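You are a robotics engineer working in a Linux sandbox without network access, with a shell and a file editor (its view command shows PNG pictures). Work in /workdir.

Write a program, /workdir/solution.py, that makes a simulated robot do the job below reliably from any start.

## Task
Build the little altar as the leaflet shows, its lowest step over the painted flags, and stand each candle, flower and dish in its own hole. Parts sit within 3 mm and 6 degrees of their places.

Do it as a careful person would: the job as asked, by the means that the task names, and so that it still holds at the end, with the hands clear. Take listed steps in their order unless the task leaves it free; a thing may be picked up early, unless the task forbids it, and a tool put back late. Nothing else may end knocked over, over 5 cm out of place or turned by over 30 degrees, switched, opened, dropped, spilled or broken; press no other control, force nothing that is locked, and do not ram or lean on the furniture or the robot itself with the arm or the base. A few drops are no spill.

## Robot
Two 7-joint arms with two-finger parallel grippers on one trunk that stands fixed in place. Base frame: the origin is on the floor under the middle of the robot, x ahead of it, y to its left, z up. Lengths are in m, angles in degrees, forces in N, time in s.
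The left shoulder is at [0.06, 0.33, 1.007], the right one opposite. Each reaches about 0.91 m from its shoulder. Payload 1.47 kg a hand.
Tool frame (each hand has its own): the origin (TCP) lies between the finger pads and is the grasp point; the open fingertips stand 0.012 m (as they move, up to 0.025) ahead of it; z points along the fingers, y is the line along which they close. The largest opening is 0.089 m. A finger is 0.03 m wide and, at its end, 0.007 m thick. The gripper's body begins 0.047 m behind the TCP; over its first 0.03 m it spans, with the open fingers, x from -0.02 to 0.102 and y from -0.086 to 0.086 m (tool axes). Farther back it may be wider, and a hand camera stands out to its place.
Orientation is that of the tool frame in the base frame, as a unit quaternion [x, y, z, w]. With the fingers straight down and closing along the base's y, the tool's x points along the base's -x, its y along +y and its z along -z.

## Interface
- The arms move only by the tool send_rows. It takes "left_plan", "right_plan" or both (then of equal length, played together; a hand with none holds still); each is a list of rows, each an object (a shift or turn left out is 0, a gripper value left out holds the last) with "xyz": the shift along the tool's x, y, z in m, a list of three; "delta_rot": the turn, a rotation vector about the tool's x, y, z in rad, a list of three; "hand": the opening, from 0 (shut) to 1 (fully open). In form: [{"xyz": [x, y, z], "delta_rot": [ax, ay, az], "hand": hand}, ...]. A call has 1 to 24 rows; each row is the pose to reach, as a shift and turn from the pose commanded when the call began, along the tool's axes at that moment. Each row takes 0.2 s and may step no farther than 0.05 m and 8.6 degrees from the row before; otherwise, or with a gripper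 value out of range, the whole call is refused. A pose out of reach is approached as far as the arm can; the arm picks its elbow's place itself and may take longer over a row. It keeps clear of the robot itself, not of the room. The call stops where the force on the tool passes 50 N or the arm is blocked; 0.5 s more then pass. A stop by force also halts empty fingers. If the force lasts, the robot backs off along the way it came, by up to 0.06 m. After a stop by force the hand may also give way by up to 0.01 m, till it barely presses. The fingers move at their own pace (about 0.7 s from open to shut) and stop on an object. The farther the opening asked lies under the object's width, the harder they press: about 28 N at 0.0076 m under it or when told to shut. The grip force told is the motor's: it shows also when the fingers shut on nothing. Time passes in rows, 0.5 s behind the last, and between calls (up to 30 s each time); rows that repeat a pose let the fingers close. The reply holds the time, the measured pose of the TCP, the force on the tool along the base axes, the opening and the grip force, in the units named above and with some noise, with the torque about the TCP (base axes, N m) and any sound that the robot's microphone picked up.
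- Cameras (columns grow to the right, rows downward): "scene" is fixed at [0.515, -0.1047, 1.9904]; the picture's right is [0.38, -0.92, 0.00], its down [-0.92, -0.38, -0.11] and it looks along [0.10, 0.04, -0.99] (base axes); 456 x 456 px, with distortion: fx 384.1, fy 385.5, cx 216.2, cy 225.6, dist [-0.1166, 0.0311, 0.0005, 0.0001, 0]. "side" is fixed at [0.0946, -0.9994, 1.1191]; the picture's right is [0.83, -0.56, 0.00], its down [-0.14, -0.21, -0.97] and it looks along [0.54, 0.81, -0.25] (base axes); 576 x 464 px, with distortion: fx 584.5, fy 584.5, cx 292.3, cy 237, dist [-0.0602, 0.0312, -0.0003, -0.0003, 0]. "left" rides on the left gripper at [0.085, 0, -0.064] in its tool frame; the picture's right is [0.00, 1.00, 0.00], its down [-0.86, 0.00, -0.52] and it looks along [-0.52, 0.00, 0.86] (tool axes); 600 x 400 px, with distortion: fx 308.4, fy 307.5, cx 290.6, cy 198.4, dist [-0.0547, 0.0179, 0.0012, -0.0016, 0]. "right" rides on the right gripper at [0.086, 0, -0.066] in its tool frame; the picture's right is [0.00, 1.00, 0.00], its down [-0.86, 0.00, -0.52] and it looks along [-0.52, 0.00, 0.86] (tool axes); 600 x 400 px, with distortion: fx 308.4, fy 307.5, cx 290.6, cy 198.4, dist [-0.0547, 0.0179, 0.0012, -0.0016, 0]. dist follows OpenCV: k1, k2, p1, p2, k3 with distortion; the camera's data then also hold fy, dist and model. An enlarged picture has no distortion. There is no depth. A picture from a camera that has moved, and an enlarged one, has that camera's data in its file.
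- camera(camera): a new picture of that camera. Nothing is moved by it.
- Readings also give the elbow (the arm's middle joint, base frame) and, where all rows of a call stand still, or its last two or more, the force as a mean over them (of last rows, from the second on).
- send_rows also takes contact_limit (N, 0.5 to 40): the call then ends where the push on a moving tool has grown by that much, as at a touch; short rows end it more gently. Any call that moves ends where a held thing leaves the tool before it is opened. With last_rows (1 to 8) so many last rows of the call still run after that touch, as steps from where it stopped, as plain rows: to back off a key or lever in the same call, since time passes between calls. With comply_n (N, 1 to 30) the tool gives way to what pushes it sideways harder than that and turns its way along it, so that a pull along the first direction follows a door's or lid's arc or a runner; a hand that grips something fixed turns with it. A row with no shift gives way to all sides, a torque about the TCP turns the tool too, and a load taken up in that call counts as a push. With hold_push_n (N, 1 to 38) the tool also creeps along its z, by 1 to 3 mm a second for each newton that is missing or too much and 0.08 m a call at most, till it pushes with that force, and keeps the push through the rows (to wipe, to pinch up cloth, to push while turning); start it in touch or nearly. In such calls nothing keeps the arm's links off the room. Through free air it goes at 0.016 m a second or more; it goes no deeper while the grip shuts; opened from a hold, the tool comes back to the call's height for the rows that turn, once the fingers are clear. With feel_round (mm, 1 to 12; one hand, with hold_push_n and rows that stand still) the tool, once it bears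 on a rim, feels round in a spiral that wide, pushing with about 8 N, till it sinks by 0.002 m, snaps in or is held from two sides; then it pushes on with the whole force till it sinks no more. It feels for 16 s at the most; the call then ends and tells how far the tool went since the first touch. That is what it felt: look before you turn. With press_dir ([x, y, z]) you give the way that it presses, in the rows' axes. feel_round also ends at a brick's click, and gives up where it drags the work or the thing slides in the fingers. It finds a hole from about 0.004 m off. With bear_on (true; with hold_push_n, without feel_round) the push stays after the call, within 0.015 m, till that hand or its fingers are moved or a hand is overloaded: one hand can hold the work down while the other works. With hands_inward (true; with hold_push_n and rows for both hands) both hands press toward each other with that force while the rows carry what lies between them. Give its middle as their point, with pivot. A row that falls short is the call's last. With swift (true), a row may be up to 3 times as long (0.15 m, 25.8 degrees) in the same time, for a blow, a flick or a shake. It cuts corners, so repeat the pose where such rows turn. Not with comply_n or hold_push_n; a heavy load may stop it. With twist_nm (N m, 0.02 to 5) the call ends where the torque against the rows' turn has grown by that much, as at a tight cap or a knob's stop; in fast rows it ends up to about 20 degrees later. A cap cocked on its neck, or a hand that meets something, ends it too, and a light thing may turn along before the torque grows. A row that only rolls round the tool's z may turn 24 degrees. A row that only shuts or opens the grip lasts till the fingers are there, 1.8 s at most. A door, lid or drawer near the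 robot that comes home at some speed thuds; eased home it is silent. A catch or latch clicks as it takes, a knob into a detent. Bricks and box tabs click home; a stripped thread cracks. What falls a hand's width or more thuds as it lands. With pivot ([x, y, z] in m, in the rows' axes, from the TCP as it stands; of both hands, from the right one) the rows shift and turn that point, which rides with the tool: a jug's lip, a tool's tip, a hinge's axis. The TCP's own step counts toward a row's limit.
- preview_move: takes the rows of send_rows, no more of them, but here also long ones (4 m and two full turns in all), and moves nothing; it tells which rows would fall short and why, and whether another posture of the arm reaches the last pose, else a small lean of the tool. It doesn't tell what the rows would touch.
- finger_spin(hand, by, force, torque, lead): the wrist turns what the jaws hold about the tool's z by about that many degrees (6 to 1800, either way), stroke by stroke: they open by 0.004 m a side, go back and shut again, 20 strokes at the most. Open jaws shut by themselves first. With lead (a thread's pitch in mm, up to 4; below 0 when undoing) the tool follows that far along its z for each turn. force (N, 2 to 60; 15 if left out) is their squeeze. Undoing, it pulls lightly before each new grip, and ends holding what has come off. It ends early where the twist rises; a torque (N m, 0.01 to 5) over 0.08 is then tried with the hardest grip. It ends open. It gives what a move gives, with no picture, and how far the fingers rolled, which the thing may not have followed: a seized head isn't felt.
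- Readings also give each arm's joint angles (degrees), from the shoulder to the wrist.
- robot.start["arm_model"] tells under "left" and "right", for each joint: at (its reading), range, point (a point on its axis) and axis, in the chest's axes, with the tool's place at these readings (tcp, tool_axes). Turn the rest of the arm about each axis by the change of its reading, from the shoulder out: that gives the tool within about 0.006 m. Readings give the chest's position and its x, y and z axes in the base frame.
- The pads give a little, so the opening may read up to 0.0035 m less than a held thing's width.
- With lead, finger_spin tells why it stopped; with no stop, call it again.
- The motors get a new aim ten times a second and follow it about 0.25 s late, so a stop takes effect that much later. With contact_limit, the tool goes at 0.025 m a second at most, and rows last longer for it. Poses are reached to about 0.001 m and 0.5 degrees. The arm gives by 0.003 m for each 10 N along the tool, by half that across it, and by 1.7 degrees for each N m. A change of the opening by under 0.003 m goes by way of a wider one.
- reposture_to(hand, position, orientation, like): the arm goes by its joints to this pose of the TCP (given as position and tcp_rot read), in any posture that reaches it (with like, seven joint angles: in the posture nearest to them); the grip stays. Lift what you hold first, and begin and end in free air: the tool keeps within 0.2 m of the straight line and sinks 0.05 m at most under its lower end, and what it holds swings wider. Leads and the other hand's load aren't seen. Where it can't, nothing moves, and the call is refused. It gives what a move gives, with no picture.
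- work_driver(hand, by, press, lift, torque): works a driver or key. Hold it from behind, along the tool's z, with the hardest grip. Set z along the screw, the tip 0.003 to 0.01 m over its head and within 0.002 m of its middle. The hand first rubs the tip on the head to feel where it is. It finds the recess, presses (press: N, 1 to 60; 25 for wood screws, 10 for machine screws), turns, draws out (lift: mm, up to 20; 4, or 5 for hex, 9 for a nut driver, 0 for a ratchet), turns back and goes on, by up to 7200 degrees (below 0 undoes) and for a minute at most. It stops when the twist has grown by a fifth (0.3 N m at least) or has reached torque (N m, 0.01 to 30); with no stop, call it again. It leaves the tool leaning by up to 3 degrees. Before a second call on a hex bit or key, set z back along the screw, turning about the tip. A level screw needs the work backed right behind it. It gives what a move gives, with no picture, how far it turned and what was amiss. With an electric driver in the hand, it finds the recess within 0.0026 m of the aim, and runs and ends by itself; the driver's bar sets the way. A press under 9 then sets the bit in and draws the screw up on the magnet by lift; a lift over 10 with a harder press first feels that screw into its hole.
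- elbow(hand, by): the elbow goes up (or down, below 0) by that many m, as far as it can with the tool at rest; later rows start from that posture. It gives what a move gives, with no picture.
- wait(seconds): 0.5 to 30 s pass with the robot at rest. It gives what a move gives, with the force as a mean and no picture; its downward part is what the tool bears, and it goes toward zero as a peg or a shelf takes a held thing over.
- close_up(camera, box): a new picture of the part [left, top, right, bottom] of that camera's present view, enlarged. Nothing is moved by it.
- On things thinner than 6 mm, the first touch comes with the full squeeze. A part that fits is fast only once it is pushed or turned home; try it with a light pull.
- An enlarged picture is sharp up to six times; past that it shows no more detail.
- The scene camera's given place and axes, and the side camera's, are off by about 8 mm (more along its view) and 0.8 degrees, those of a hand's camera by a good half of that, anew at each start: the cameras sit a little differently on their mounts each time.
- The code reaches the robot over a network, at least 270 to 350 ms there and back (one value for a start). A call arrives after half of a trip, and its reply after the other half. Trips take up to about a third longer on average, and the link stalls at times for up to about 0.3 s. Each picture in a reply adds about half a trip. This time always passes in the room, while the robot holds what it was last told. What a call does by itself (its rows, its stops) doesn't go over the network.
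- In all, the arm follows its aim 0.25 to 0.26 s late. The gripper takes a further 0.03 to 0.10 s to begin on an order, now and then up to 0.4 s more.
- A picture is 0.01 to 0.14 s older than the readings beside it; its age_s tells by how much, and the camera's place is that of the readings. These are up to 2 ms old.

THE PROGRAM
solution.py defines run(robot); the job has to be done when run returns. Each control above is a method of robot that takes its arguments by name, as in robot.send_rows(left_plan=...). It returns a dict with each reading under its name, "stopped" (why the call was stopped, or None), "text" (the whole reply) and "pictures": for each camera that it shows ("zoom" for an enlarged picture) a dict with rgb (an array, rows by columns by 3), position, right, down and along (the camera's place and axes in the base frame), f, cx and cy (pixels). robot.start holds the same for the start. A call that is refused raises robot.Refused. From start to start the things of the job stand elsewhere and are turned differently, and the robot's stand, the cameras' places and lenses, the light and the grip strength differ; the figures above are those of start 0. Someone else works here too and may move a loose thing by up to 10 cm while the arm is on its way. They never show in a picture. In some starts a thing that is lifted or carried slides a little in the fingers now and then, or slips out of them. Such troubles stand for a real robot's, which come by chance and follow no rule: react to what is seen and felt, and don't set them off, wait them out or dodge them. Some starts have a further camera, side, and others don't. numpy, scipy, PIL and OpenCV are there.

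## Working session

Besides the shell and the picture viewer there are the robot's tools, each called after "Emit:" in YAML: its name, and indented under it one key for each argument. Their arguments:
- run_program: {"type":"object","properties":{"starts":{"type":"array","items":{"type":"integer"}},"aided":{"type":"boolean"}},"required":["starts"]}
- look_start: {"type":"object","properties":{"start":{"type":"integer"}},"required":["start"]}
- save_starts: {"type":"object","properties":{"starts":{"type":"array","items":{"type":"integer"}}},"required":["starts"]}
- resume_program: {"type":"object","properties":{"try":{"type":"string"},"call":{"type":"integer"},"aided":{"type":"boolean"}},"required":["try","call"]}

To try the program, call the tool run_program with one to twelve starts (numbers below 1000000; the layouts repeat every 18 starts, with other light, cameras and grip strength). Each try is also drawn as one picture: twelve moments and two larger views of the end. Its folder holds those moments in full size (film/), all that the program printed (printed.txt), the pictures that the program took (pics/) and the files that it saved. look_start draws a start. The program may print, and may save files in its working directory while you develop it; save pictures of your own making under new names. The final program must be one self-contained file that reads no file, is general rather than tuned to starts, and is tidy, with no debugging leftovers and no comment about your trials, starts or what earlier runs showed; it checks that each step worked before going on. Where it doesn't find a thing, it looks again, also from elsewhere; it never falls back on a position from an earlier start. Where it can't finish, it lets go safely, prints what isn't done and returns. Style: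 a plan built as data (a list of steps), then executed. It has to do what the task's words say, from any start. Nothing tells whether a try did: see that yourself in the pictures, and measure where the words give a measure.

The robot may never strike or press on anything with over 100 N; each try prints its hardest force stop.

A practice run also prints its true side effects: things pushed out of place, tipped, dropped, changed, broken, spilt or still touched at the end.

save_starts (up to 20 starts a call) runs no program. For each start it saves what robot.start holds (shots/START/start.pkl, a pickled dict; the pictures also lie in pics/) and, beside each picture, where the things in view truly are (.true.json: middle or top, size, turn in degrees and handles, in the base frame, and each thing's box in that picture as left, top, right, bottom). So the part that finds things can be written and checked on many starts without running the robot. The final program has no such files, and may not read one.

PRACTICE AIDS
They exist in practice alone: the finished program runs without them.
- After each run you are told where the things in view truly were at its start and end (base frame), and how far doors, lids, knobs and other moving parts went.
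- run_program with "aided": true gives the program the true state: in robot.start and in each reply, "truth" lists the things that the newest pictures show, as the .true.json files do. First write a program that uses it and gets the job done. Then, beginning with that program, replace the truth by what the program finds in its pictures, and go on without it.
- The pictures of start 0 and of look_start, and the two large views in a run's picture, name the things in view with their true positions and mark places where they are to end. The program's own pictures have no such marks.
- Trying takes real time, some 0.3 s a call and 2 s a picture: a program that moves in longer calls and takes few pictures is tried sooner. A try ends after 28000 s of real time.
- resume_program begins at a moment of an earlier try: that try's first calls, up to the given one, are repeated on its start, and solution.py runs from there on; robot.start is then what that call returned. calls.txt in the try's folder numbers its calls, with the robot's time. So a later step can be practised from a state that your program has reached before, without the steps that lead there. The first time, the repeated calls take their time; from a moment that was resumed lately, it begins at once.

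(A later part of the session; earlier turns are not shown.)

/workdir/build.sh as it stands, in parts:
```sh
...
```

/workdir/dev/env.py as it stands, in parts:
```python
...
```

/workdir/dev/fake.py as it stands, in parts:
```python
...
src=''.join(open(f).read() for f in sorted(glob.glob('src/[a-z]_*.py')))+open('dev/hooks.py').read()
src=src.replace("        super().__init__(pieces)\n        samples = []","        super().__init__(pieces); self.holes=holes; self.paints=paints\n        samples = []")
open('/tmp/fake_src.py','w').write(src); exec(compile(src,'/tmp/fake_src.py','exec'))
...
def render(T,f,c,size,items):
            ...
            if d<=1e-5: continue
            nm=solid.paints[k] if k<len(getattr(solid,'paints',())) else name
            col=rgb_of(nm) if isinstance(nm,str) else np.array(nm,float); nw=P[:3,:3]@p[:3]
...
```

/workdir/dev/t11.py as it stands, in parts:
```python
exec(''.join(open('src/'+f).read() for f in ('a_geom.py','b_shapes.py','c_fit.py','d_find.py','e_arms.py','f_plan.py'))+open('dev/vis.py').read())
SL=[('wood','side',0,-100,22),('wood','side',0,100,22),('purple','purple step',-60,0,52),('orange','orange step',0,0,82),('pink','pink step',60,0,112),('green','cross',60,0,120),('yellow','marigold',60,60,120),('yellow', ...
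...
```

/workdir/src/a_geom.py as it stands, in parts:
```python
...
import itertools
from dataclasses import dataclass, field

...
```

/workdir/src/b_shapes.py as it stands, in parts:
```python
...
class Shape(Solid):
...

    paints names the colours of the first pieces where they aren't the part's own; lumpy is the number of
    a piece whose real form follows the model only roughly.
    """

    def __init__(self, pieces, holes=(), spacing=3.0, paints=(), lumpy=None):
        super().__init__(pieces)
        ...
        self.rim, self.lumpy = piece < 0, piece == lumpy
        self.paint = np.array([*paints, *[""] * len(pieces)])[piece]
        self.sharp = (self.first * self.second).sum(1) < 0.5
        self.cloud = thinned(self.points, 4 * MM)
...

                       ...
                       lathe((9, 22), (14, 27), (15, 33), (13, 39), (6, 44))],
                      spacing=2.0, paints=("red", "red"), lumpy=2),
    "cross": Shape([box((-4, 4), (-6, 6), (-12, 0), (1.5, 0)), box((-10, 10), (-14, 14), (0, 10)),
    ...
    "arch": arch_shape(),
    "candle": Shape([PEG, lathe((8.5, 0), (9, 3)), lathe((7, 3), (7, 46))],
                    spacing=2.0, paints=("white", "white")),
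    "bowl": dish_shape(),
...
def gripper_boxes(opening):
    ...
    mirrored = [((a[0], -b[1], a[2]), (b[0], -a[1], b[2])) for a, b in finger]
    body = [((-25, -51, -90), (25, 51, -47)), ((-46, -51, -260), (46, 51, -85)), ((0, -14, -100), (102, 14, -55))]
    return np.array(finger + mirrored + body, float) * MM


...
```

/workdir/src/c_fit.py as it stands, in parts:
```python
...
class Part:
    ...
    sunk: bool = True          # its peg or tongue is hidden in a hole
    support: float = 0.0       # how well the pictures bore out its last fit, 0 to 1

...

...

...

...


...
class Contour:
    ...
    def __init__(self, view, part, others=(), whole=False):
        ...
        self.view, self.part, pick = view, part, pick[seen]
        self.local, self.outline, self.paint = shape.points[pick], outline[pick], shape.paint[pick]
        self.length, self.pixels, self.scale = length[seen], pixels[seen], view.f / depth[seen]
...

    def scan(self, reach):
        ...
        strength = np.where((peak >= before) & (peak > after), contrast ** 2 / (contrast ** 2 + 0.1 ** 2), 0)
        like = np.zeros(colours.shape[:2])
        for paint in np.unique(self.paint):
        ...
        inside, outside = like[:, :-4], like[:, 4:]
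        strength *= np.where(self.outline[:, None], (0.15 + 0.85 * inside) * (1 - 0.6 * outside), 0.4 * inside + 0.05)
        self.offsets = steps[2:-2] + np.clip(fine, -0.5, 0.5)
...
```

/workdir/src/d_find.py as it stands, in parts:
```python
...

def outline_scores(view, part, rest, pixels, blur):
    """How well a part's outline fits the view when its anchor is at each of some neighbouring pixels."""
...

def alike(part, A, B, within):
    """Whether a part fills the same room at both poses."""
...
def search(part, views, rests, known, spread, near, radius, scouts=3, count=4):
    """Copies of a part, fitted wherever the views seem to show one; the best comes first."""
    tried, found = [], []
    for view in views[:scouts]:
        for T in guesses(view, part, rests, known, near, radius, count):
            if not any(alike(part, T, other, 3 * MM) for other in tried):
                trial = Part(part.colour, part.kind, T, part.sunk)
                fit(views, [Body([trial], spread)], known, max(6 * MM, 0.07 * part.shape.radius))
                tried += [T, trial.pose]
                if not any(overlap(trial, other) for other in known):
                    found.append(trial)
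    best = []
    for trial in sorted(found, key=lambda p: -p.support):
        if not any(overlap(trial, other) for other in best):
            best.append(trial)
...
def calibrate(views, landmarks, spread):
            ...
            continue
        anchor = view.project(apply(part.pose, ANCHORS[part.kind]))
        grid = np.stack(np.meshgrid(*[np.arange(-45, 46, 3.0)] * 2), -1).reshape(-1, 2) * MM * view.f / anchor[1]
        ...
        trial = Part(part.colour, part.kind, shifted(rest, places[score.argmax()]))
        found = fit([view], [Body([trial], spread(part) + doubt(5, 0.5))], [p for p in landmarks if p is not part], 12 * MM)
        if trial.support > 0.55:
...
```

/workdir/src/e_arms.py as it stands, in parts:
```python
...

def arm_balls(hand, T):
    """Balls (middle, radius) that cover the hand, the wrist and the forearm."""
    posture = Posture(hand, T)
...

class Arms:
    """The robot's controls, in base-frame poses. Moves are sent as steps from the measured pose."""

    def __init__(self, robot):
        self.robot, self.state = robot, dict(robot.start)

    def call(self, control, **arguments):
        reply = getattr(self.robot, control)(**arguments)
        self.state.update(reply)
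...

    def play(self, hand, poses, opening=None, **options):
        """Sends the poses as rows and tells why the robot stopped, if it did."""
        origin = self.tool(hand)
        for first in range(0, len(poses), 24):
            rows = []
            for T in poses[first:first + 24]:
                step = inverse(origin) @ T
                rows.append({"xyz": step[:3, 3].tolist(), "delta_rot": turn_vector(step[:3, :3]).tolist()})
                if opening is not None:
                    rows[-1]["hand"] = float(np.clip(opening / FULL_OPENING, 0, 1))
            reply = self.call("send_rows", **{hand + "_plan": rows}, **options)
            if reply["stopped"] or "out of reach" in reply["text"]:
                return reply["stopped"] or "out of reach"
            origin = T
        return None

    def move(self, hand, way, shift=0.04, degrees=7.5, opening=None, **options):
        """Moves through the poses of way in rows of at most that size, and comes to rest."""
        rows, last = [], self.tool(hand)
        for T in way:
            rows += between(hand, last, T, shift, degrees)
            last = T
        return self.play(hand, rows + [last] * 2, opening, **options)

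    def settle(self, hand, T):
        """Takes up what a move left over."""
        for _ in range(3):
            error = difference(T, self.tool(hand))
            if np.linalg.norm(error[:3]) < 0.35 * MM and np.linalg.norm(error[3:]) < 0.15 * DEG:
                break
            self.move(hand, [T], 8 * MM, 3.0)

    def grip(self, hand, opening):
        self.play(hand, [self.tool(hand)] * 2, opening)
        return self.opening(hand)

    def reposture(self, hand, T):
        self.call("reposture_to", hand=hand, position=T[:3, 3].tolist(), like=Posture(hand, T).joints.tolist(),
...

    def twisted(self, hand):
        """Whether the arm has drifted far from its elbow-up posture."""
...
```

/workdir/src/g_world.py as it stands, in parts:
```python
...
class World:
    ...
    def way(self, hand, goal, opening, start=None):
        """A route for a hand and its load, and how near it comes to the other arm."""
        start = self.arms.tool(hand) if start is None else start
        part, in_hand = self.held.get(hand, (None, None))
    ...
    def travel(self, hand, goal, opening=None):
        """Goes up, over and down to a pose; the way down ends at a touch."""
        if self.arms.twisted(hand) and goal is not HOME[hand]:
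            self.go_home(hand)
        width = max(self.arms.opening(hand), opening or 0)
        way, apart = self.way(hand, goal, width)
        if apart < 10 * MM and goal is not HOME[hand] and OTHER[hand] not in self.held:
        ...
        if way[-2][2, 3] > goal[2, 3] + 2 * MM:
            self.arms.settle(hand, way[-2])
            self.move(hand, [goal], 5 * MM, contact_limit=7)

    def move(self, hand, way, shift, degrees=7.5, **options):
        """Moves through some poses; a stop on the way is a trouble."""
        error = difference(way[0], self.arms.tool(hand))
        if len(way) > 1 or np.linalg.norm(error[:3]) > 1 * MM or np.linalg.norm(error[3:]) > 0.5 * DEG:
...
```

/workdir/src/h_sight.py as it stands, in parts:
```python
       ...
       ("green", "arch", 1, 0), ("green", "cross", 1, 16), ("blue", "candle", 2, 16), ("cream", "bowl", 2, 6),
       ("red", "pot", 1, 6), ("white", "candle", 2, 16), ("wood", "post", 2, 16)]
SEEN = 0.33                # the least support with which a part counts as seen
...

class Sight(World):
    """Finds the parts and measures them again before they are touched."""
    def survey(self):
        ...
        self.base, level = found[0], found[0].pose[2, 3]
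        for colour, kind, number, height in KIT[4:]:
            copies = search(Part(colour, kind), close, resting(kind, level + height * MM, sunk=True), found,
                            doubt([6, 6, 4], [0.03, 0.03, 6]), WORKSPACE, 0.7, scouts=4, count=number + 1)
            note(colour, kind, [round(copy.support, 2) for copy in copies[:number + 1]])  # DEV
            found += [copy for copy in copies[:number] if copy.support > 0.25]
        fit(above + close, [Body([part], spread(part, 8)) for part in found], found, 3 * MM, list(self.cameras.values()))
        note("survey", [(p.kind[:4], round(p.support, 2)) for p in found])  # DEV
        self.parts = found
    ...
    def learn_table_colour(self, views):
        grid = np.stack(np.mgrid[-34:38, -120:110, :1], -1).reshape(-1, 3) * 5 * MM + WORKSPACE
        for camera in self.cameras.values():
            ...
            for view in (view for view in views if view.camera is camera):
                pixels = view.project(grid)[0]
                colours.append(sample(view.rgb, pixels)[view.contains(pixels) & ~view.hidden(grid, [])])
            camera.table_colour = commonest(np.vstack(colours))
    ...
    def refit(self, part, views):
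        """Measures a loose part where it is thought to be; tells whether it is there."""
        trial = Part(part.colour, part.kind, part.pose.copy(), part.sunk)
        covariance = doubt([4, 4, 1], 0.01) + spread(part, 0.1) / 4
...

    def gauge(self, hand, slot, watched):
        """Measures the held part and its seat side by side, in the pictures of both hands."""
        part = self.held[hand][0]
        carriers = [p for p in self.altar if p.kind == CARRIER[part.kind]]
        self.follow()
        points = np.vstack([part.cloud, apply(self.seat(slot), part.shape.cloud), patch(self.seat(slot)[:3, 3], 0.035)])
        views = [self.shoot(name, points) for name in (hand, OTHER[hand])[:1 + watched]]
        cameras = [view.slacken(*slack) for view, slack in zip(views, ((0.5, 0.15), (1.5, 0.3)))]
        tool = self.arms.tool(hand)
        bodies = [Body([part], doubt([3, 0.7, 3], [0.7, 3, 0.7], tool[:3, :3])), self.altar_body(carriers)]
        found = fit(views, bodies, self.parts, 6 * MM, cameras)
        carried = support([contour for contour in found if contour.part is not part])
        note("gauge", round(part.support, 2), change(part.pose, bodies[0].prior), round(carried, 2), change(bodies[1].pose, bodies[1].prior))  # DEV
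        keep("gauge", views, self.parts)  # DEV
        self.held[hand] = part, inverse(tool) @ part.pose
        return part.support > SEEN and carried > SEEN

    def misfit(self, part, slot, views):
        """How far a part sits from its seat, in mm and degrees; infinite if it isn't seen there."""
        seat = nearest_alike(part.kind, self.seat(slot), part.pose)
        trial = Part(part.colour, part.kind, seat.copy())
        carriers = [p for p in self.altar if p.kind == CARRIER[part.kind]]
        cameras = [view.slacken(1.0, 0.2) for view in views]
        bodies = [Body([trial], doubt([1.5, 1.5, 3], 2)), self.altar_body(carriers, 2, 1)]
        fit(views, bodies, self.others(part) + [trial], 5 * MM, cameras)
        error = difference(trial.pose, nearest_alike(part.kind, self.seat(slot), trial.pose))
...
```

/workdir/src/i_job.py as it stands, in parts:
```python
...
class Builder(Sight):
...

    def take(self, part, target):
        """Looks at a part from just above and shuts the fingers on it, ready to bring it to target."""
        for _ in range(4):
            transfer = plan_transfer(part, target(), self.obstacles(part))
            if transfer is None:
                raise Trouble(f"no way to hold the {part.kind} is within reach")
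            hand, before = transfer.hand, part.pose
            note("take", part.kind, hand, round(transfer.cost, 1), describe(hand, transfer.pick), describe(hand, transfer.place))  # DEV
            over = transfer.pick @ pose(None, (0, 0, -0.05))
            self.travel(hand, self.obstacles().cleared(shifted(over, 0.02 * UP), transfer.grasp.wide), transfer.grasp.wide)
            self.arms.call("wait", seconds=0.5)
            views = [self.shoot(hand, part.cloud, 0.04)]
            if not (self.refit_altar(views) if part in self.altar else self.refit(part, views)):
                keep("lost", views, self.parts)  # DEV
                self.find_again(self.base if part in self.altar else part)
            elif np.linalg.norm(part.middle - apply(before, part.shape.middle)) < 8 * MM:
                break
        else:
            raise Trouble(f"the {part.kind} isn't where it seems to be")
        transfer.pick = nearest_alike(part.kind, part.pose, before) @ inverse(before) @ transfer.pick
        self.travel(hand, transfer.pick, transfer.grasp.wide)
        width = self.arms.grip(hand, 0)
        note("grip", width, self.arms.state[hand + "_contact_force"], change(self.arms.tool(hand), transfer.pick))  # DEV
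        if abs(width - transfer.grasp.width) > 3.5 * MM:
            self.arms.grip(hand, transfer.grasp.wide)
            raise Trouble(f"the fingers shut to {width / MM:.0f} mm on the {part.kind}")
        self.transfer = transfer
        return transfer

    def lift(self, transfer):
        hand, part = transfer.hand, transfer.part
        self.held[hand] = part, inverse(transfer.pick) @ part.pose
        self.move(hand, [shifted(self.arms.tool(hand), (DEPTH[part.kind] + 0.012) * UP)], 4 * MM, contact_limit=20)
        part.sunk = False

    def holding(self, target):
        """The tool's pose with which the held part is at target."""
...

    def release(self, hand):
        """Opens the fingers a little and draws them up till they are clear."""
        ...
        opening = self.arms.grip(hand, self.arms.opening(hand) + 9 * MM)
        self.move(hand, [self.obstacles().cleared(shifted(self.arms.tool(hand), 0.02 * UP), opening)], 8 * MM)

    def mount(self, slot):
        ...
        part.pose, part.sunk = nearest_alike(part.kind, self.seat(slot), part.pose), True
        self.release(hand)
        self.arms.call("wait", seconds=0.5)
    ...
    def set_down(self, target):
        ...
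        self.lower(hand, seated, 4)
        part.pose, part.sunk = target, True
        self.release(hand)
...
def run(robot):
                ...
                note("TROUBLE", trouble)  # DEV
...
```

```bash
cd /workdir && cat > dev/ed.py <<'EOF'
def sub(f,old,new):
    p='/workdir/src/'+f; s=open(p).read()
    assert s.count(old)==1,(f,s.count(old),old[:60])
    open(p,'w').write(s.replace(old,new))
def cut(f,a,b,new):
    p='/workdir/src/'+f; s=open(p).read(); i=s.index(a); j=s.index(b,i+1) if b else len(s)
    open(p,'w').write(s[:i]+new+s[j:])
EOF
python3 - <<'EOF'
exec(open('dev/ed.py').read())
sub('b_shapes.py',"((-46, -51, -260), (46, 51, -85))","((-50, -51, -260), (46, 51, -77))")
sub('b_shapes.py','''spacing=2.0, paints=("red", "red"), lumpy=2)''','''spacing=2.0, paints=("any", "any"), lumpy=2)''')
sub('b_shapes.py','''spacing=2.0, paints=("white", "white"))''','''spacing=2.0, paints=("any", "any"))''')
sub('c_fit.py','''    support: float = 0.0 ''','''    shaded: bool = False       # it is held, and its colour dimmed by the hand
    support: float = 0.0 ''')
cut('c_fit.py',"        like = np.zeros(colours.shape[:2])","        strength *= np.where",'''        like = likeness(colours, self.part.colour, self.view.camera) * self.painted[:, None]
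        inside, outside = np.maximum(like[:, :-4], self.unsure[:, None]), like[:, 4:]
''')
sub('c_fit.py',"self.local, self.outline, self.paint = shape.points[pick], outline[pick], shape.paint[pick]",
 "self.local, self.outline, self.painted = shape.points[pick], outline[pick], shape.painted[pick]\n        self.unsure = 0.5 * (part.shaded | ~self.painted)")
sub('b_shapes.py','''        self.paint = np.array([*paints, *[""] * len(pieces)])[piece]\n''','''        self.painted = self.rim | (piece >= plain)\n''')
sub('b_shapes.py','paints=(), lumpy=None','plain=0, lumpy=None')
sub('b_shapes.py','''spacing=2.0, paints=("any", "any"), lumpy=2)''','''spacing=2.0, plain=2, lumpy=2)''')
sub('b_shapes.py''','''lathe((7, 3), (7, 46))],
                    spacing=2.0, paints=("any", "any"))''','''lathe((7, 3), (7, 46))], spacing=2.0, plain=2)''')
sub('b_shapes.py','''    paints names the colours of the first pieces where they aren't the part's own; lumpy is the number of
    a piece whose real form follows the model only roughly.''','''    The first plain pieces don't have the part's colour; lumpy is the number of a piece whose real form
    follows the model only roughly.''')
cut('d_find.py',"def outline_scores(","def alike(",'''def grain(part):
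    """How closely a part's possible places must be tried."""
    return np.clip(part.shape.radius / 40, 1.5 * MM, 4 * MM)


def outline_scores(view, part, shifts, others=None):
    """How well a part's outline fits the view after each of some small shifts. others may hide it."""
    contour = Contour(view, part, others or (), whole=others is None)
    pick = np.flatnonzero(contour.outline)
    if len(pick) < 8:
        return np.zeros(len(shifts))
    length = contour.length[pick].cumsum()
    pick = pick[np.searchsorted(length, (np.arange(48) + 0.5) / 48 * length[-1])]
    normal, apart = contour.normals[pick], np.maximum(2.5 * MM * contour.scale[pick, None], 2)
    at = view.project(apply(part.pose, contour.local[pick]) + shifts[:, None])[0]
    twice = np.c_[normal[:, 0] ** 2 - normal[:, 1] ** 2, 2 * normal[:, 0] * normal[:, 1]]
    blur = int(np.clip(round(0.8 * grain(part) * np.median(contour.scale)), 1, 8))
    edge = np.maximum((sample(direction_map(view, blur), at) * twice).sum(2), 0)
    inside, outside = (sample(colour_map(view, part.colour), at + k * apart * normal) * contour.painted[pick]
                       for k in (-1, 1))
    inside = np.maximum(inside, contour.unsure[pick])
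    return (edge * (0.25 + 0.75 * inside) * (1 - 0.5 * outside) * view.contains(at)).mean(1)


def grid(first, second, reach, spacing):
    """Shifts in the plane of two directions."""
    steps = np.arange(-round(reach / spacing), round(reach / spacing) + 1) * spacing
    return (steps[:, None, None] * first + steps[:, None] * second).reshape(-1, 3)


def lock_on(views, part, poses, shifts, others=None):
    """Of some poses, each with each shift, the one at which the views together show the part best."""
    scored = []
    for T in poses:
        score = sum(outline_scores(view, replace(part, pose=T), shifts, others) for view in views)
        scored.append((score.max(), shifted(T, shifts[score.argmax()])))
    return max(scored, key=lambda entry: entry[0])[1]


def guesses(view, part, rests, known, near, radius, count):
    """The likeliest poses of a part in one view. rests: its possible poses, but for their x and y."""
    height = apply(rests[0], ANCHORS[part.kind])[2]
    scale = view.f / view.project(view.at_height(view.size[None] / 2, height))[1][0]
    stride = max(1, round(grain(part) * scale))
    coloured = (colour_map(view, part.colour) > 0.45) & unclaimed(view, known)
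    seeds = view.at_height(np.argwhere(coloured[::stride, ::stride])[:, ::-1] * stride, height)
    seeds = seeds[np.linalg.norm(seeds[:, :2] - near[:2], axis=1) < radius]
    tiles, found = (seeds[:, :2] // 0.08) @ [1, 1000], []
    for tile, rest in itertools.product(np.unique(tiles), rests):
        places = (seeds[tiles == tile] - apply(rest, ANCHORS[part.kind])) * [1, 1, 0]
        score = outline_scores(view, replace(part, pose=shifted(rest, places.mean(0))), places - places.mean(0))
        for _ in range(3):
            best = score.argmax()
            found.append((score[best], shifted(rest, places[best])))
            score = np.where(np.linalg.norm(places - places[best], axis=1) < 0.02, 0, score)
    chosen = []
    for score, T in sorted(found, key=lambda guess: -guess[0]):
        if score > 0.12 and len(chosen) < count and not any(alike(part, T, other, 8 * MM) for other in chosen):
            chosen.append(T)
    return chosen


''')
sub('a_geom.py',"dataclass, field","dataclass, field, replace")
cut('d_find.py',"    tried, found = [], []\n    for view in views[:scouts]","    best = []",'''    tried, found = [], []
    shifts = grid(*np.eye(3)[:2], 0.25 * part.shape.radius, grain(part))
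    for view in views[:scouts]:
        for T in guesses(view, part, rests, known, near, radius, count):
            T = lock_on(views, part, [T], shifts, known)
            if not any(alike(part, T, other, 3 * MM) for other in tried):
                trial = replace(part, pose=T)
                fit(views, [Body([trial], spread)], known, max(6 * MM, 0.07 * part.shape.radius))
                tried += [T, trial.pose]
                if not any(overlap(trial, other) for other in known):
                    found.append(trial)
''')
cut('d_find.py',"        anchor = view.project(apply(part.pose, ANCHORS","        found = fit([view]",'''        trial = replace(part, pose=lock_on([view], part, [part.pose], grid(*np.eye(3)[:2], 45 * MM, 3 * MM)))
''')
# arms
cut('e_arms.py',"def arm_balls(","    \"\"\"Balls",'''def within_reach(hand, T):
    """The pose, leant outward if the arm can't reach it otherwise."""
    axis = unit(np.cross(T[:3, 3] - shoulder(hand), UP))
    for _ in range(4):
        short = 4 * MM - Posture(hand, T).spare
        if short <= 0:
            break
        T = moved(T, np.r_[0, 0, 0, axis * min(short / WRIST_TO_TOOL, 5 * DEG)])
    return T


def arm_balls(hand, T):
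''')
cut('e_arms.py',"class Arms:","    def call(",'''class Arms:
    """The robot's controls, in base-frame poses."""

    def __init__(self, robot):
        self.robot, self.state = robot, dict(robot.start)
        self.aims = {hand: self.tool(hand) for hand in HANDS}      # where each arm has been told to be

''')
cut('e_arms.py',"    def play(","    def twisted(",'''    def play(self, hand, poses, opening=None, **options):
        """Sends the poses as rows and tells why the robot stopped, if it did."""
        for first in range(0, len(poses), 24):
            rows = []
            for T in poses[first:first + 24]:
                step = inverse(self.aims[hand]) @ T
                rows.append({"xyz": step[:3, 3].tolist(), "delta_rot": turn_vector(step[:3, :3]).tolist()})
                if opening is not None:
                    rows[-1]["hand"] = float(np.clip(opening / FULL_OPENING, 0, 1))
            reply = self.call("send_rows", **{hand + "_plan": rows}, **options)
            if reply["stopped"] or "out of reach" in reply["text"] or "hold_push_n" in options:
                self.aims[hand] = self.tool(hand)
                return reply["stopped"] or ("out of reach" if "out of reach" in reply["text"] else None)
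            self.aims[hand] = T
        self.aims[hand] = moved(T, 0.25 * difference(self.tool(hand), T))
        return None

    def move(self, hand, way, shift=0.04, degrees=7.0, opening=None, **options):
        """Moves through the poses of way in rows of at most that size, and comes to rest."""
        poses, rows = [self.aims[hand]], []
        for T in way:
            poses += between(hand, poses[-1], T, shift, degrees)
        poses = poses[:1] + [within_reach(hand, T) for T in poses[1:]]
        for A, B in zip(poses, poses[1:]):
            rows += between(hand, A, B, 0.048, 8.0)
        return self.play(hand, rows + rows[-1:] * 2, opening, **options)

    def grip(self, hand, opening):
        self.play(hand, [self.aims[hand]] * 2, opening)
        return self.opening(hand)

    def reposture(self, hand, T):
        reply = self.call("reposture_to", hand=hand, position=T[:3, 3].tolist(), like=Posture(hand, T).joints.tolist(),
                          orientation=Rotation.from_matrix(T[:3, :3]).as_quat().tolist())
        self.aims[hand] = self.tool(hand) if reply["stopped"] else T

''')
sub('g_world.py',"            self.arms.settle(hand, way[-2])\n","")
sub('g_world.py',"degrees=7.5","degrees=7.0")
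sub('g_world.py',"error = difference(way[0], self.arms.tool(hand))","error = difference(way[0], self.arms.aims[hand])")
sub('g_world.py',"start = self.arms.tool(hand) if start is None else start","start = self.arms.aims[hand] if start is None else start")
# sight
cut('h_sight.py',"        for colour, kind, number, height in KIT[4:]:","        fit(above + close",'''        for colour, kind, number, height in KIT[4:]:
            for _ in range(number):
                copies = search(Part(colour, kind), close, resting(kind, level + height * MM, sunk=True), found,
                                doubt([6, 6, 4], [0.03, 0.03, 6]), WORKSPACE, 0.7, scouts=4, count=3)
                note(colour, kind, [(round(copy.support, 2), copy.pose[:3, 3].round(3)) for copy in copies[:2]])  # DEV
                found += [copy for copy in copies[:1] if copy.support > SEEN]
''')
sub('h_sight.py','("red", "pot", 1, 6), ("white", "candle", 2, 16), ("wood", "post", 2, 16)]','("red", "pot", 1, 6), ("wood", "post", 2, 16), ("white", "candle", 2, 16)]')
sub('h_sight.py',"        grid = np.stack(np.mgrid[-34:38, -120:110, :1], -1).reshape(-1, 3) * 5 * MM + WORKSPACE","        spots = np.stack(np.mgrid[-34:38, -120:110, :1], -1).reshape(-1, 3) * 5 * MM + WORKSPACE")
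sub('h_sight.py',"view.project(grid)[0]","view.project(spots)[0]")
sub('h_sight.py',"view.hidden(grid, [])","view.hidden(spots, [])")
EOF
cat > dev/tsurvey.py <<'EOF'
exec(open('dev/env.py').read())
for d in sys.argv[1:]:
    R=Replay(d); B=Builder(R)
    # follow the recorded pictures whatever the moves were
    shots=[]; st=dict(R.start); k=0
    for n,kw,r in R.L[1:]:
        if isinstance(r,str): continue
        st.update(r)
        if n=='close_up': shots.append((kw['camera'],dict(st),dict(r['pictures']['zoom'],rgb=cv2.imread(R.pics[k])[...,::-1].copy()))); k+=1
        if k==13: break
    def view(i):
        name,st,pic=shots[i]; B.arms.state=st
        return View(pic,B.cameras[name],[(gripper_solid(B.arms.opening(h)),B.arms.tool(h)) for h in HANDS])
    it=iter(range(3)); B.shoot=lambda *a:view(next(it)); B.arms.reposture=B.go_home=lambda *a:None
    def lr(hand,*a):
        V=[view(i) for i in (range(3,8) if hand=='right' else range(8,13))]; return sorted(V,key=lambda v:v.given[2,2]>-.995)
    B.look_round=lr
    t=time.time(); B.survey(); TP=truth_parts(R.start['truth'])
    E=np.array([min([p.pose[:3,3]-q.pose[:3,3] for p in B.parts if p.kind==q.kind],key=np.linalg.norm) for q in TP])*1e3
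    print(d,'%.0fs'%(time.time()-t),len(B.parts),'err mean',E.mean(0),'std',E.std(0),'max %.1f'%np.abs(E).max())
EOF
export OMP_NUM_THREADS=1; python3 dev/tsurvey.py runs/010_start21 runs/010_start0 > /tmp/o1 2>&1 & python3 dev/tsurvey.py runs/010_start52 runs/010_start5 > /tmp/o2 2>&1; wait; grep -hv survey /tmp/o1 /tmp/o2 | cut -d' ' -f5- | sed 's/array//g' | tr -d '()[]' | grep -v "^blue\|^yel\|^green\|^flags\|^cream" | cut -c1-150; grep -h "err mean" /tmp/o1 /tmp/o2
```

```text
wood side 0.91,  0.84, -0.27,  0.76, 0.27,  0.96, -0.34,  0.76
wood side 0.91,  0.84, -0.33,  0.76, 0.16, 0.52, 0.29, 0.76
red pot 0.44,  0.64, -0.04,  0.75, 0.33,  1.04, -0.17,  0.75
wood post 0.65,  0.64, -0.37,  0.76, 0.54,  0.65, -0.27,  0.76
wood post 0.54,  0.65, -0.27,  0.76, 0.16,  0.76, -0.28,  0.76
white candle 0.78,  0.64, -0.32,  0.76, 0.76,  0.59, -0.27,  0.76
white candle 0.76,  0.59, -0.27,  0.76, 0.4,  1.07, -0.31,  0.76
mean -0.66  0.5   1.15 std 0.54 0.18 0.93 max 3.5
wood side 0.91,  0.84, -0.33,  0.76, 0.52,  0.84, -0.27,  0.76
wood side 0.91,  0.84, -0.27,  0.76, 0.18, 0.84, 0.55, 0.76
red pot 0.59,  0.58, -0.04,  0.75, 0.19,  1.08, -0.27,  0.75
wood post 0.68,  0.65, -0.27,  0.76, 0.65,  0.65, -0.37,  0.76
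wood post 0.65,  0.65, -0.37,  0.76, 0.23,  0.61, -0.26,  0.76
white candle 0.82,  0.65, -0.32,  0.76, 0.78,  0.59, -0.27,  0.76
white candle 0.78,  0.59, -0.27,  0.76, 0.53,  1.03, -0.34,  0.76
mean -0.37 -0.43 -0.04 std 0.36 0.14 1.26 max 4.1
wood side 0.9,  0.84, -0.27,  0.76, 0.87,  0.84, -0.33,  0.76
wood side 0.9,  0.84, -0.33,  0.76, 0.18,  0.92, -0.33,  0.76
red pot 0.58,  0.56, -0.06,  0.75, 0.18,  1.04, -0.26,  0.74
wood post 0.63,  0.64, -0.37,  0.76, 0.62,  0.64, -0.27,  0.76
wood post 0.63,  0.64, -0.27,  0.76, 0.12,  0.67, -0.38,  0.76
white candle 0.83,  0.64, -0.32,  0.76, 0.77,  0.59, -0.27,  0.76
white candle 0.77,  0.59, -0.27,  0.76, 0.52,  0.96, -0.33,  0.76
mean -1.06  0.2   1.3  std 0.55 0.29 1.47 max 5.3
wood side 0.9,  0.85, -0.27,  0.76, 0.9,  0.85, -0.33,  0.76
wood side 0.9,  0.85, -0.33,  0.76, 0.07, 0.72, 0.28, 0.76
red pot 0.55,  0.6 , -0.05,  0.75, 0.26,  1.01, -0.25,  0.74
wood post 0.64,  0.65, -0.37,  0.76, 0.59,  0.65, -0.27,  0.76
wood post 0.59,  0.65, -0.27,  0.76
white candle 0.76,  0.65, -0.32,  0.76, 0.72,  0.6 , -0.27,  0.76
white candle 0.72,  0.6 , -0.27,  0.76, 0.69,  0.96, -0.3 ,  0.76
mean  0.73 -0.02  0.62 std 0.38 0.27 0.89 max 3.4
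runs/010_start21 80s 19 err mean [-0.66  0.5   1.15] std [0.54 0.18 0.93] max 3.5
runs/010_start0 59s 19 err mean [-0.37 -0.43 -0.04] std [0.36 0.14 1.26] max 4.1
runs/010_start52 76s 19 err mean [-1.06  0.2   1.3 ] std [0.55 0.29 1.47] max 5.3
runs/010_start5 64s 19 err mean [ 0.73 -0.02  0.62] std [0.38 0.27 0.89] max 3.4
```

```bash
cd /workdir && python3 - <<'EOF'
exec(open('dev/ed.py').read())
sub('c_fit.py',"(1 - 0.6 * outside)","(1 - 0.72 * outside)")
sub('d_find.py',"    seeds = seeds[np.linalg.norm(seeds[:, :2] - near[:2], axis=1) < radius]\n",
"""    reach = np.min([np.linalg.norm((seeds - shoulder(hand))[:, :2], axis=1) for hand in HANDS], axis=0)
    seeds = seeds[(np.linalg.norm(seeds[:, :2] - near[:2], axis=1) < radius) & (reach < 0.87)]
""")
cut('h_sight.py',"    def gauge(","    def misfit(",'''    def gauge(self, hand, slot, watched):
        """Measures the held part and its seat side by side, in the pictures of both hands."""
        part = self.held[hand][0]
        carriers = [p for p in self.altar if p.kind == CARRIER[part.kind]]
        self.follow()
        points = np.vstack([part.cloud, apply(self.seat(slot), part.shape.cloud), patch(self.seat(slot)[:3, 3], 0.035)])
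        views = [self.shoot(name, points) for name in (hand, OTHER[hand])[:1 + watched]]
        tool, others = self.arms.tool(hand), self.others(part)
        covariance = grip_spread(part, tool)
        swings = [tool @ pose(about("y", degrees)) @ inverse(tool) @ part.pose for degrees in range(-30, 31, 3)]
        slid = replace(part, pose=lock_on(views, part, swings, grid(tool[:3, 0], tool[:3, 2], 0.02, 1.5 * MM), others))
        for trial in (part, slid):
            fit(views, [Body([trial], covariance)], others, 4 * MM)
        note("slid?", round(part.support, 2), round(slid.support, 2), change(slid.pose, tool @ self.held[hand][1]))  # DEV
        part.pose = slid.pose if slid.support > part.support + 0.08 else tool @ self.held[hand][1]
        cameras = [view.slacken(*slack) for view, slack in zip(views, ((0.5, 0.15), (1.5, 0.3)))]
        bodies = [Body([part], covariance), self.altar_body(carriers)]
        found = fit(views, bodies, self.parts, 5 * MM, cameras)
        carried = support([contour for contour in found if contour.part is not part])
        note("gauge", round(part.support, 2), change(part.pose, tool @ self.held[hand][1]), round(carried, 2), change(bodies[1].pose, bodies[1].prior))  # DEV
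        keep("gauge", views, self.parts)  # DEV
        self.held[hand] = part, inverse(tool) @ part.pose
        return part.support > SEEN and carried > SEEN

''')
sub('h_sight.py','''class Sight(World):''','''def grip_spread(part, tool):
    """How far a held part may be from where it is thought to be: flat pads leave it three ways to move."""
    across, roll = (0.5, 1.0) if part.kind in ("marigold", "bowl", "pot") else (0.04, 1.0 if "step" in part.kind else 0.04)
    return doubt([2, across, 2], [roll, 2, roll if part.kind in ROUND else 0.04], tool[:3, :3])


class Sight(World):''')
sub('h_sight.py',"trial = Part(part.colour, part.kind, part.pose.copy(), part.sunk)","trial = replace(part)")
sub('g_world.py','''        """Goes up, over and down to a pose; the way down ends at a touch."""
''','''        """Goes up, over and down to a pose; the way down ends at a touch."""
        error = difference(goal, self.arms.aims[hand])
        if np.linalg.norm(error[:2]) < 5 * MM and np.linalg.norm(error[3:]) < 3 * DEG and opening is None:
            return self.move(hand, [goal], 5 * MM, contact_limit=7)
''')
cut('i_job.py',"    def take(","    def holding(",'''    def take(self, part, target):
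        """Looks at a part from just above and shuts the fingers on it, ready to bring it to target."""
        for _ in range(4):
            transfer = plan_transfer(part, target(), self.obstacles(part))
            if transfer is None:
                raise Trouble(f"no way to hold the {part.kind} is within reach")
            hand, before = transfer.hand, part.pose
            note("take", part.kind, hand, round(transfer.cost, 1), describe(hand, transfer.pick), describe(hand, transfer.place))  # DEV
            over = transfer.pick @ pose(None, (0, 0, -0.05))
            self.travel(hand, self.obstacles().cleared(shifted(over, 0.02 * UP), transfer.grasp.wide), transfer.grasp.wide)
            self.arms.call("wait", seconds=0.5)
            views = [self.shoot(hand, part.cloud, 0.04)]
            if not (self.refit_altar(views) if part in self.altar else self.refit(part, views)):
                keep("lost", views, self.parts)  # DEV
                self.find_again(self.base if part in self.altar else part)
            elif alike(part, part.pose, before, 3 * MM):
                break
        else:
            raise Trouble(f"the {part.kind} isn't where it seems to be")
        transfer.pick = nearest_alike(part.kind, part.pose, before) @ inverse(before) @ transfer.pick
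        self.travel(hand, transfer.pick, transfer.grasp.wide)
        width = self.arms.grip(hand, 0)
        note("grip", width, self.arms.state[hand + "_contact_force"], change(self.arms.tool(hand), transfer.pick))  # DEV
        if abs(width - transfer.grasp.width) > 3.5 * MM:
            self.arms.grip(hand, transfer.grasp.wide)
            raise Trouble(f"the fingers shut to {width / MM:.0f} mm on the {part.kind}")
        self.transfer = transfer
        return transfer

    def lift(self, transfer):
        hand, part = transfer.hand, transfer.part
        self.held[hand] = part, inverse(transfer.pick) @ part.pose
        part.sunk, part.shaded = False, True
        self.move(hand, [shifted(self.arms.aims[hand], (DEPTH[part.kind] + 0.012) * UP)], 4 * MM, contact_limit=20)

''')
cut('i_job.py',"        for _ in range(4):\n            self.arms.call(\"wait\", seconds=0.5)\n            if not self.gauge","        self.release(hand)",'''        for attempt in range(4):
            self.arms.call("wait", seconds=0.5)
            if not self.gauge(hand, slot, watched):
                raise Trouble("the part and its seat aren't both in sight")
            seated = self.holding(self.seat(slot))
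            self.move(hand, [shifted(seated, (depth + up) * UP) for up in (0.013, 0.005)], 6 * MM, 2.0)
            gap = self.lower(hand, seated, 5)
            if gap > depth - 2 * MM and attempt:
                gap = self.feel(hand, seated)
            if 1.5 * MM < gap < depth - 2 * MM:
                gap = self.lower(hand, seated, 10)
            if gap < 0.45 * depth:
                break
            self.move(hand, [shifted(seated, (depth + 0.012) * UP)], 5 * MM)
        else:
            raise Trouble("the part won't go in")
        part.pose, part.sunk, part.shaded = nearest_alike(part.kind, self.seat(slot), part.pose), True, False
''')
sub('i_job.py',"    def release(self",'''    def feel(self, hand, seated):
        """Feels round for the hole with the held part; tells how far over its seat it stays."""
        aim = self.arms.aims[hand]
        self.arms.play(hand, [aim] * 4, hold_push_n=8, feel_round=3, press_dir=(-aim[2, :3]).tolist())
        self.follow()
        note("feel", change(self.arms.tool(hand), seated), self.arms.state["text"].split("\\n")[-1])  # DEV
        return self.arms.tool(hand)[2, 3] - seated[2, 3]

    def release(self''')
sub('i_job.py',"part.pose, part.sunk = target, True","part.pose, part.sunk, part.shaded = target, True, False")
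sub('i_job.py',"shifted(self.arms.tool(hand), 0.02 * UP), opening","shifted(self.arms.aims[hand], 0.02 * UP), opening")
sub('i_job.py',"start = self.arms.tool(hand)","start = self.arms.aims[hand]")
sub('i_job.py','''                print(action, *arguments, "-", trouble)\n''','')
s=open('dev/fake.py').read().replace("; s.paints=paints","").replace("; self.paints=paints","").replace("nm=solid.paints[k] if k<len(getattr(solid,'paints',())) else name","nm=(120,105,100) if k<2 and name in('white','blue','yellow') else name")
open('dev/fake.py','w').write(s)
EOF
./build.sh dev; export OMP_NUM_THREADS=1; timeout 570 python3 dev/fake.py 5 > /tmp/fake5.txt 2>&1; grep -v "refit\|lower\|grip\|watch\|misfit\|slid\|gauge" /tmp/fake5.txt | tail -42 | cut -c1-180
```

```text
1678 solution.py
[0 p0 0s c1] == survey
0 mounted
Traceback (most recent call last):
  File "/workdir/dev/fake.py", line 155, in <module>
    try: run(F)
         ~~~^^^
  File "/tmp/fake_src.py", line 1631, in run
    getattr(builder, action)(*arguments)
    ~~~~~~~~~~~~~~~~~~~~~~~~^^^^^^^^^^^^
  File "/tmp/fake_src.py", line 1279, in survey
    above = [self.shoot("scene", patch(WORKSPACE + [0, y, 0], 0.215)) for y in (0.3, -0.03, -0.36)]
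             ~~~~~~~~~~^^^^^^^^^^^^^^^^^^^^^^^^^^^^^^^^^^^^^^^^^^^^^^
  File "/tmp/fake_src.py", line 1148, in shoot
    reply = self.arms.call("close_up", camera=name, box=np.r_[middle - half, middle + half].tolist())
  File "/tmp/fake_src.py", line 813, in call
    reply = getattr(self.robot, control)(**arguments)
  File "/tmp/fake_src.py", line 1668, in call
    try: r = getattr(self.robot, name)(**kw)
             ~~~~~~~~~~~~~~~~~~~~~~~~~^^^^^^
  File "/workdir/dev/fake.py", line 80, in close_up
    r=s.reply(); r['pictures']={'zoom':dict(rgb=render(G@s.err[camera],L.f*k,c,tuple(int(v) for v in L.size),items),f=L.f*k,cx=c[0],cy=c[1],position=G[:3,3],right=G[:3,0],down=G[:3
                                                ~~~~~~^^^^^^^^^^^^^^^^^^^^^^^^^^^^^^^^^^^^^^^^^^^^^^^^^^^^^^^^^^^^^
  File "/workdir/dev/fake.py", line 41, in render
    nm=(120,105,100) if k<2 and name in('white','blue','yellow') else name
                                ^^^^^^^^^^^^^^^^^^^^^^^^^^^^^^^^
ValueError: The truth value of an array with more than one element is ambiguous. Use a.any() or a.all()
```

```bash
cd /workdir && sed -i "s/if k<2 and name in('white'/if k<2 and str(name) in('white'/" dev/fake.py; export OMP_NUM_THREADS=1; timeout 570 python3 dev/fake.py 5 > /tmp/fake5.txt 2>&1; grep -v "refit\|lower\|grip\|watch\|misfit\|slid\|gauge\|==" /tmp/fake5.txt | tail -42 | cut -c1-170
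```

```text
[81 p20 143s c81] take pot right 0.3 <0.598 -0.054 0.773 yaw-19 lean0 sp120 q[ 0 46 46]> <0.664 -0.548 0.773 yaw-75 lean0 sp83 q[ 0 52 55]>
   fake: released pot [ 0.66 -0.55  0.75] tilt 0
[92 p21 167s c83] take side right 2.2 <0.805 -0.149 0.824 yaw12 lean20 sp38 q[-1 41  3]> <0.648 -0.160 0.824 yaw0 lean20 sp187 q[-15  22  30]>
[95 p22 172s c84] altar 0.94 (-0.3 -0.1 0.1|-0.0 0.0 0.1)
[100 p22 188s c85] drawn None (0.0 0.0 -0.1|0.0 0.0 -0.0)
[109 p24 202s c86] altar 0.91 (-0.2 -0.0 0.5|-0.0 -0.0 -0.0)
[109 p24 202s c86] take side right 3.6 <0.854 -0.272 0.822 yaw-0 lean30 sp42 q[-5 28  8]> <0.648 0.040 0.824 yaw-0 lean30 sp117 q[-38  27  67]>
   fake: seated side (-0.0 0.2 0.0|-0.0 -0.0 -0.0)
[128 p29 238s c91] take purple step left 1.1 <0.758 0.167 0.767 yaw4 lean10 sp48 q[-5 47 21]> <0.580 -0.060 0.808 yaw-90 lean10 sp97 q[ 11  47 -63]>
   fake: seated purple step (-0.1 -0.1 0.0|0.0 0.3 0.1)
[150 p34 278s c97] take orange step left 6.6 <0.778 0.397 0.773 yaw-4 lean11 sp35 q[ 21  54 -24]> <0.640 -0.078 0.846 yaw-90 lean10 sp35 q[ 10  62 -61]>
   fake: seated orange step (0.2 -0.0 0.0|0.0 0.3 0.0)
[170 p39 308s c102] take pink step left 5.8 <0.685 0.300 0.768 yaw-1 lean15 sp162 q[-4 22  5]> <0.700 -0.024 0.869 yaw-90 lean15 sp15 q[ 15  69 -70]>
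   fake: seated pink step (0.1 -0.0 0.0|0.0 0.1 -0.0)
[189 p44 336s c106] take cross right 2.3 <0.696 -0.320 0.842 yaw-90 lean-20 sp79 q[23 63 73]> <0.700 -0.060 0.947 yaw-90 lean-20 sp35 q[ 20  71 101]>
   fake: seated cross (0.0 0.0 0.0|-0.1 0.0 0.2)
[211 p49 382s c116] take marigold right 2.4 <0.697 -0.371 0.802 yaw16 lean10 sp125 q[  6  38 -24]> <0.700 -0.000 0.906 yaw75 lean10 sp18 q[  8  71 -52]>
   fake: seated marigold (0.0 -0.1 0.0|0.1 0.0 -0.0)
[234 p54 427s c123] take marigold right 0.6 <0.697 -0.270 0.802 yaw44 lean0 sp84 q[  0  55 -39]> <0.700 -0.120 0.906 yaw60 lean-0 sp34 q[  0  74 -42]>
   fake: seated marigold (-0.1 0.2 0.0|0.0 -0.0 0.0)
[257 p59 472s c132] take post right 1.9 <0.645 -0.370 0.816 yaw-47 lean20 sp189 q[-29  30  70]> <0.700 0.058 0.920 yaw15 lean20 sp41 q[-8 51 22]>
   fake: seated post (0.0 0.1 0.0|-0.0 -0.0 -0.0)
[277 p64 512s c137] take post right 0.1 <0.646 -0.270 0.816 yaw15 lean0 sp133 q[ 0 50 -9]> <0.700 -0.178 0.920 yaw15 lean0 sp45 q[ 0 73 -2]>
   fake: seated post (0.0 0.1 0.0|0.0 -0.1 0.0)
[295 p69 540s c141] take arch right 3.9 <0.755 -0.495 0.813 yaw-8 lean20 sp90 q[ 3 31 -8]> <0.700 -0.060 1.003 yaw90 lean20 sp18 q[ 19  80 -76]>
   fake: seated arch (0.0 0.0 0.0|-0.0 -0.0 0.0)
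[316 p74 579s c151] take candle right 2.3 <0.595 -0.270 0.796 yaw101 lean-10 sp185 q[-15  42 -80]> <0.640 0.012 0.870 yaw180 lean-10 sp79 q[  -7   53 -144]>
   fake: seated candle (-0.1 -0.1 0.0|-0.0 -0.2 0.0)
[337 p79 617s c164] take candle right 3.7 <0.595 -0.370 0.796 yaw69 lean-10 sp172 q[-13  47 -61]> <0.640 -0.036 0.870 yaw180 lean-10 sp103 q[  -6   49 -148]>
   fake: seated candle (0.1 -0.1 0.0|-0.0 -0.1 0.0)
[356 p84 648s c175] take candle right 3.8 <0.595 -0.320 0.796 yaw39 lean-10 sp153 q[ -7  54 -32]> <0.640 -0.084 0.870 yaw180 lean-10 sp125 q[  -6   46 -152]>
   fake: seated candle (0.0 0.1 0.0|-0.0 -0.1 0.0)
[377 p89 682s c186] take candle right 4.0 <0.645 -0.320 0.796 yaw82 lean-10 sp129 q[-13  51 -70]> <0.640 -0.132 0.870 yaw180 lean-10 sp142 q[  -5   44 -157]>
   fake: seated candle (0.1 0.0 0.0|-0.0 0.1 0.0)
[396 p94 713s c200] take bowl right 5.4 <0.580 -0.524 0.775 yaw-60 lean10 sp200 q[-13  29  52]> <0.580 0.008 0.829 yaw-0 lean10 sp136 q[-9 41 41]>
   fake: seated bowl (0.0 0.1 0.0|0.0 -0.2 0.0)
[418 p99 756s c210] take pot right 3.6 <0.664 -0.548 0.775 yaw-45 lean10 sp120 q[-7 36 32]> <0.580 -0.060 0.829 yaw-0 lean10 sp172 q[-8 37 35]>
   fake: seated pot (0.0 0.1 0.0|-0.0 0.0 0.0)
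[438 p104 787s c220] take bowl left 6.5 <0.580 0.472 0.775 yaw60 lean10 sp213 q[-15  29  59]> <0.580 -0.128 0.829 yaw-0 lean10 sp60 q[-9 53 48]>
   fake: seated bowl (-0.0 0.0 0.0|-0.1 0.1 0.0)
The altar is built.
18 mounted
```

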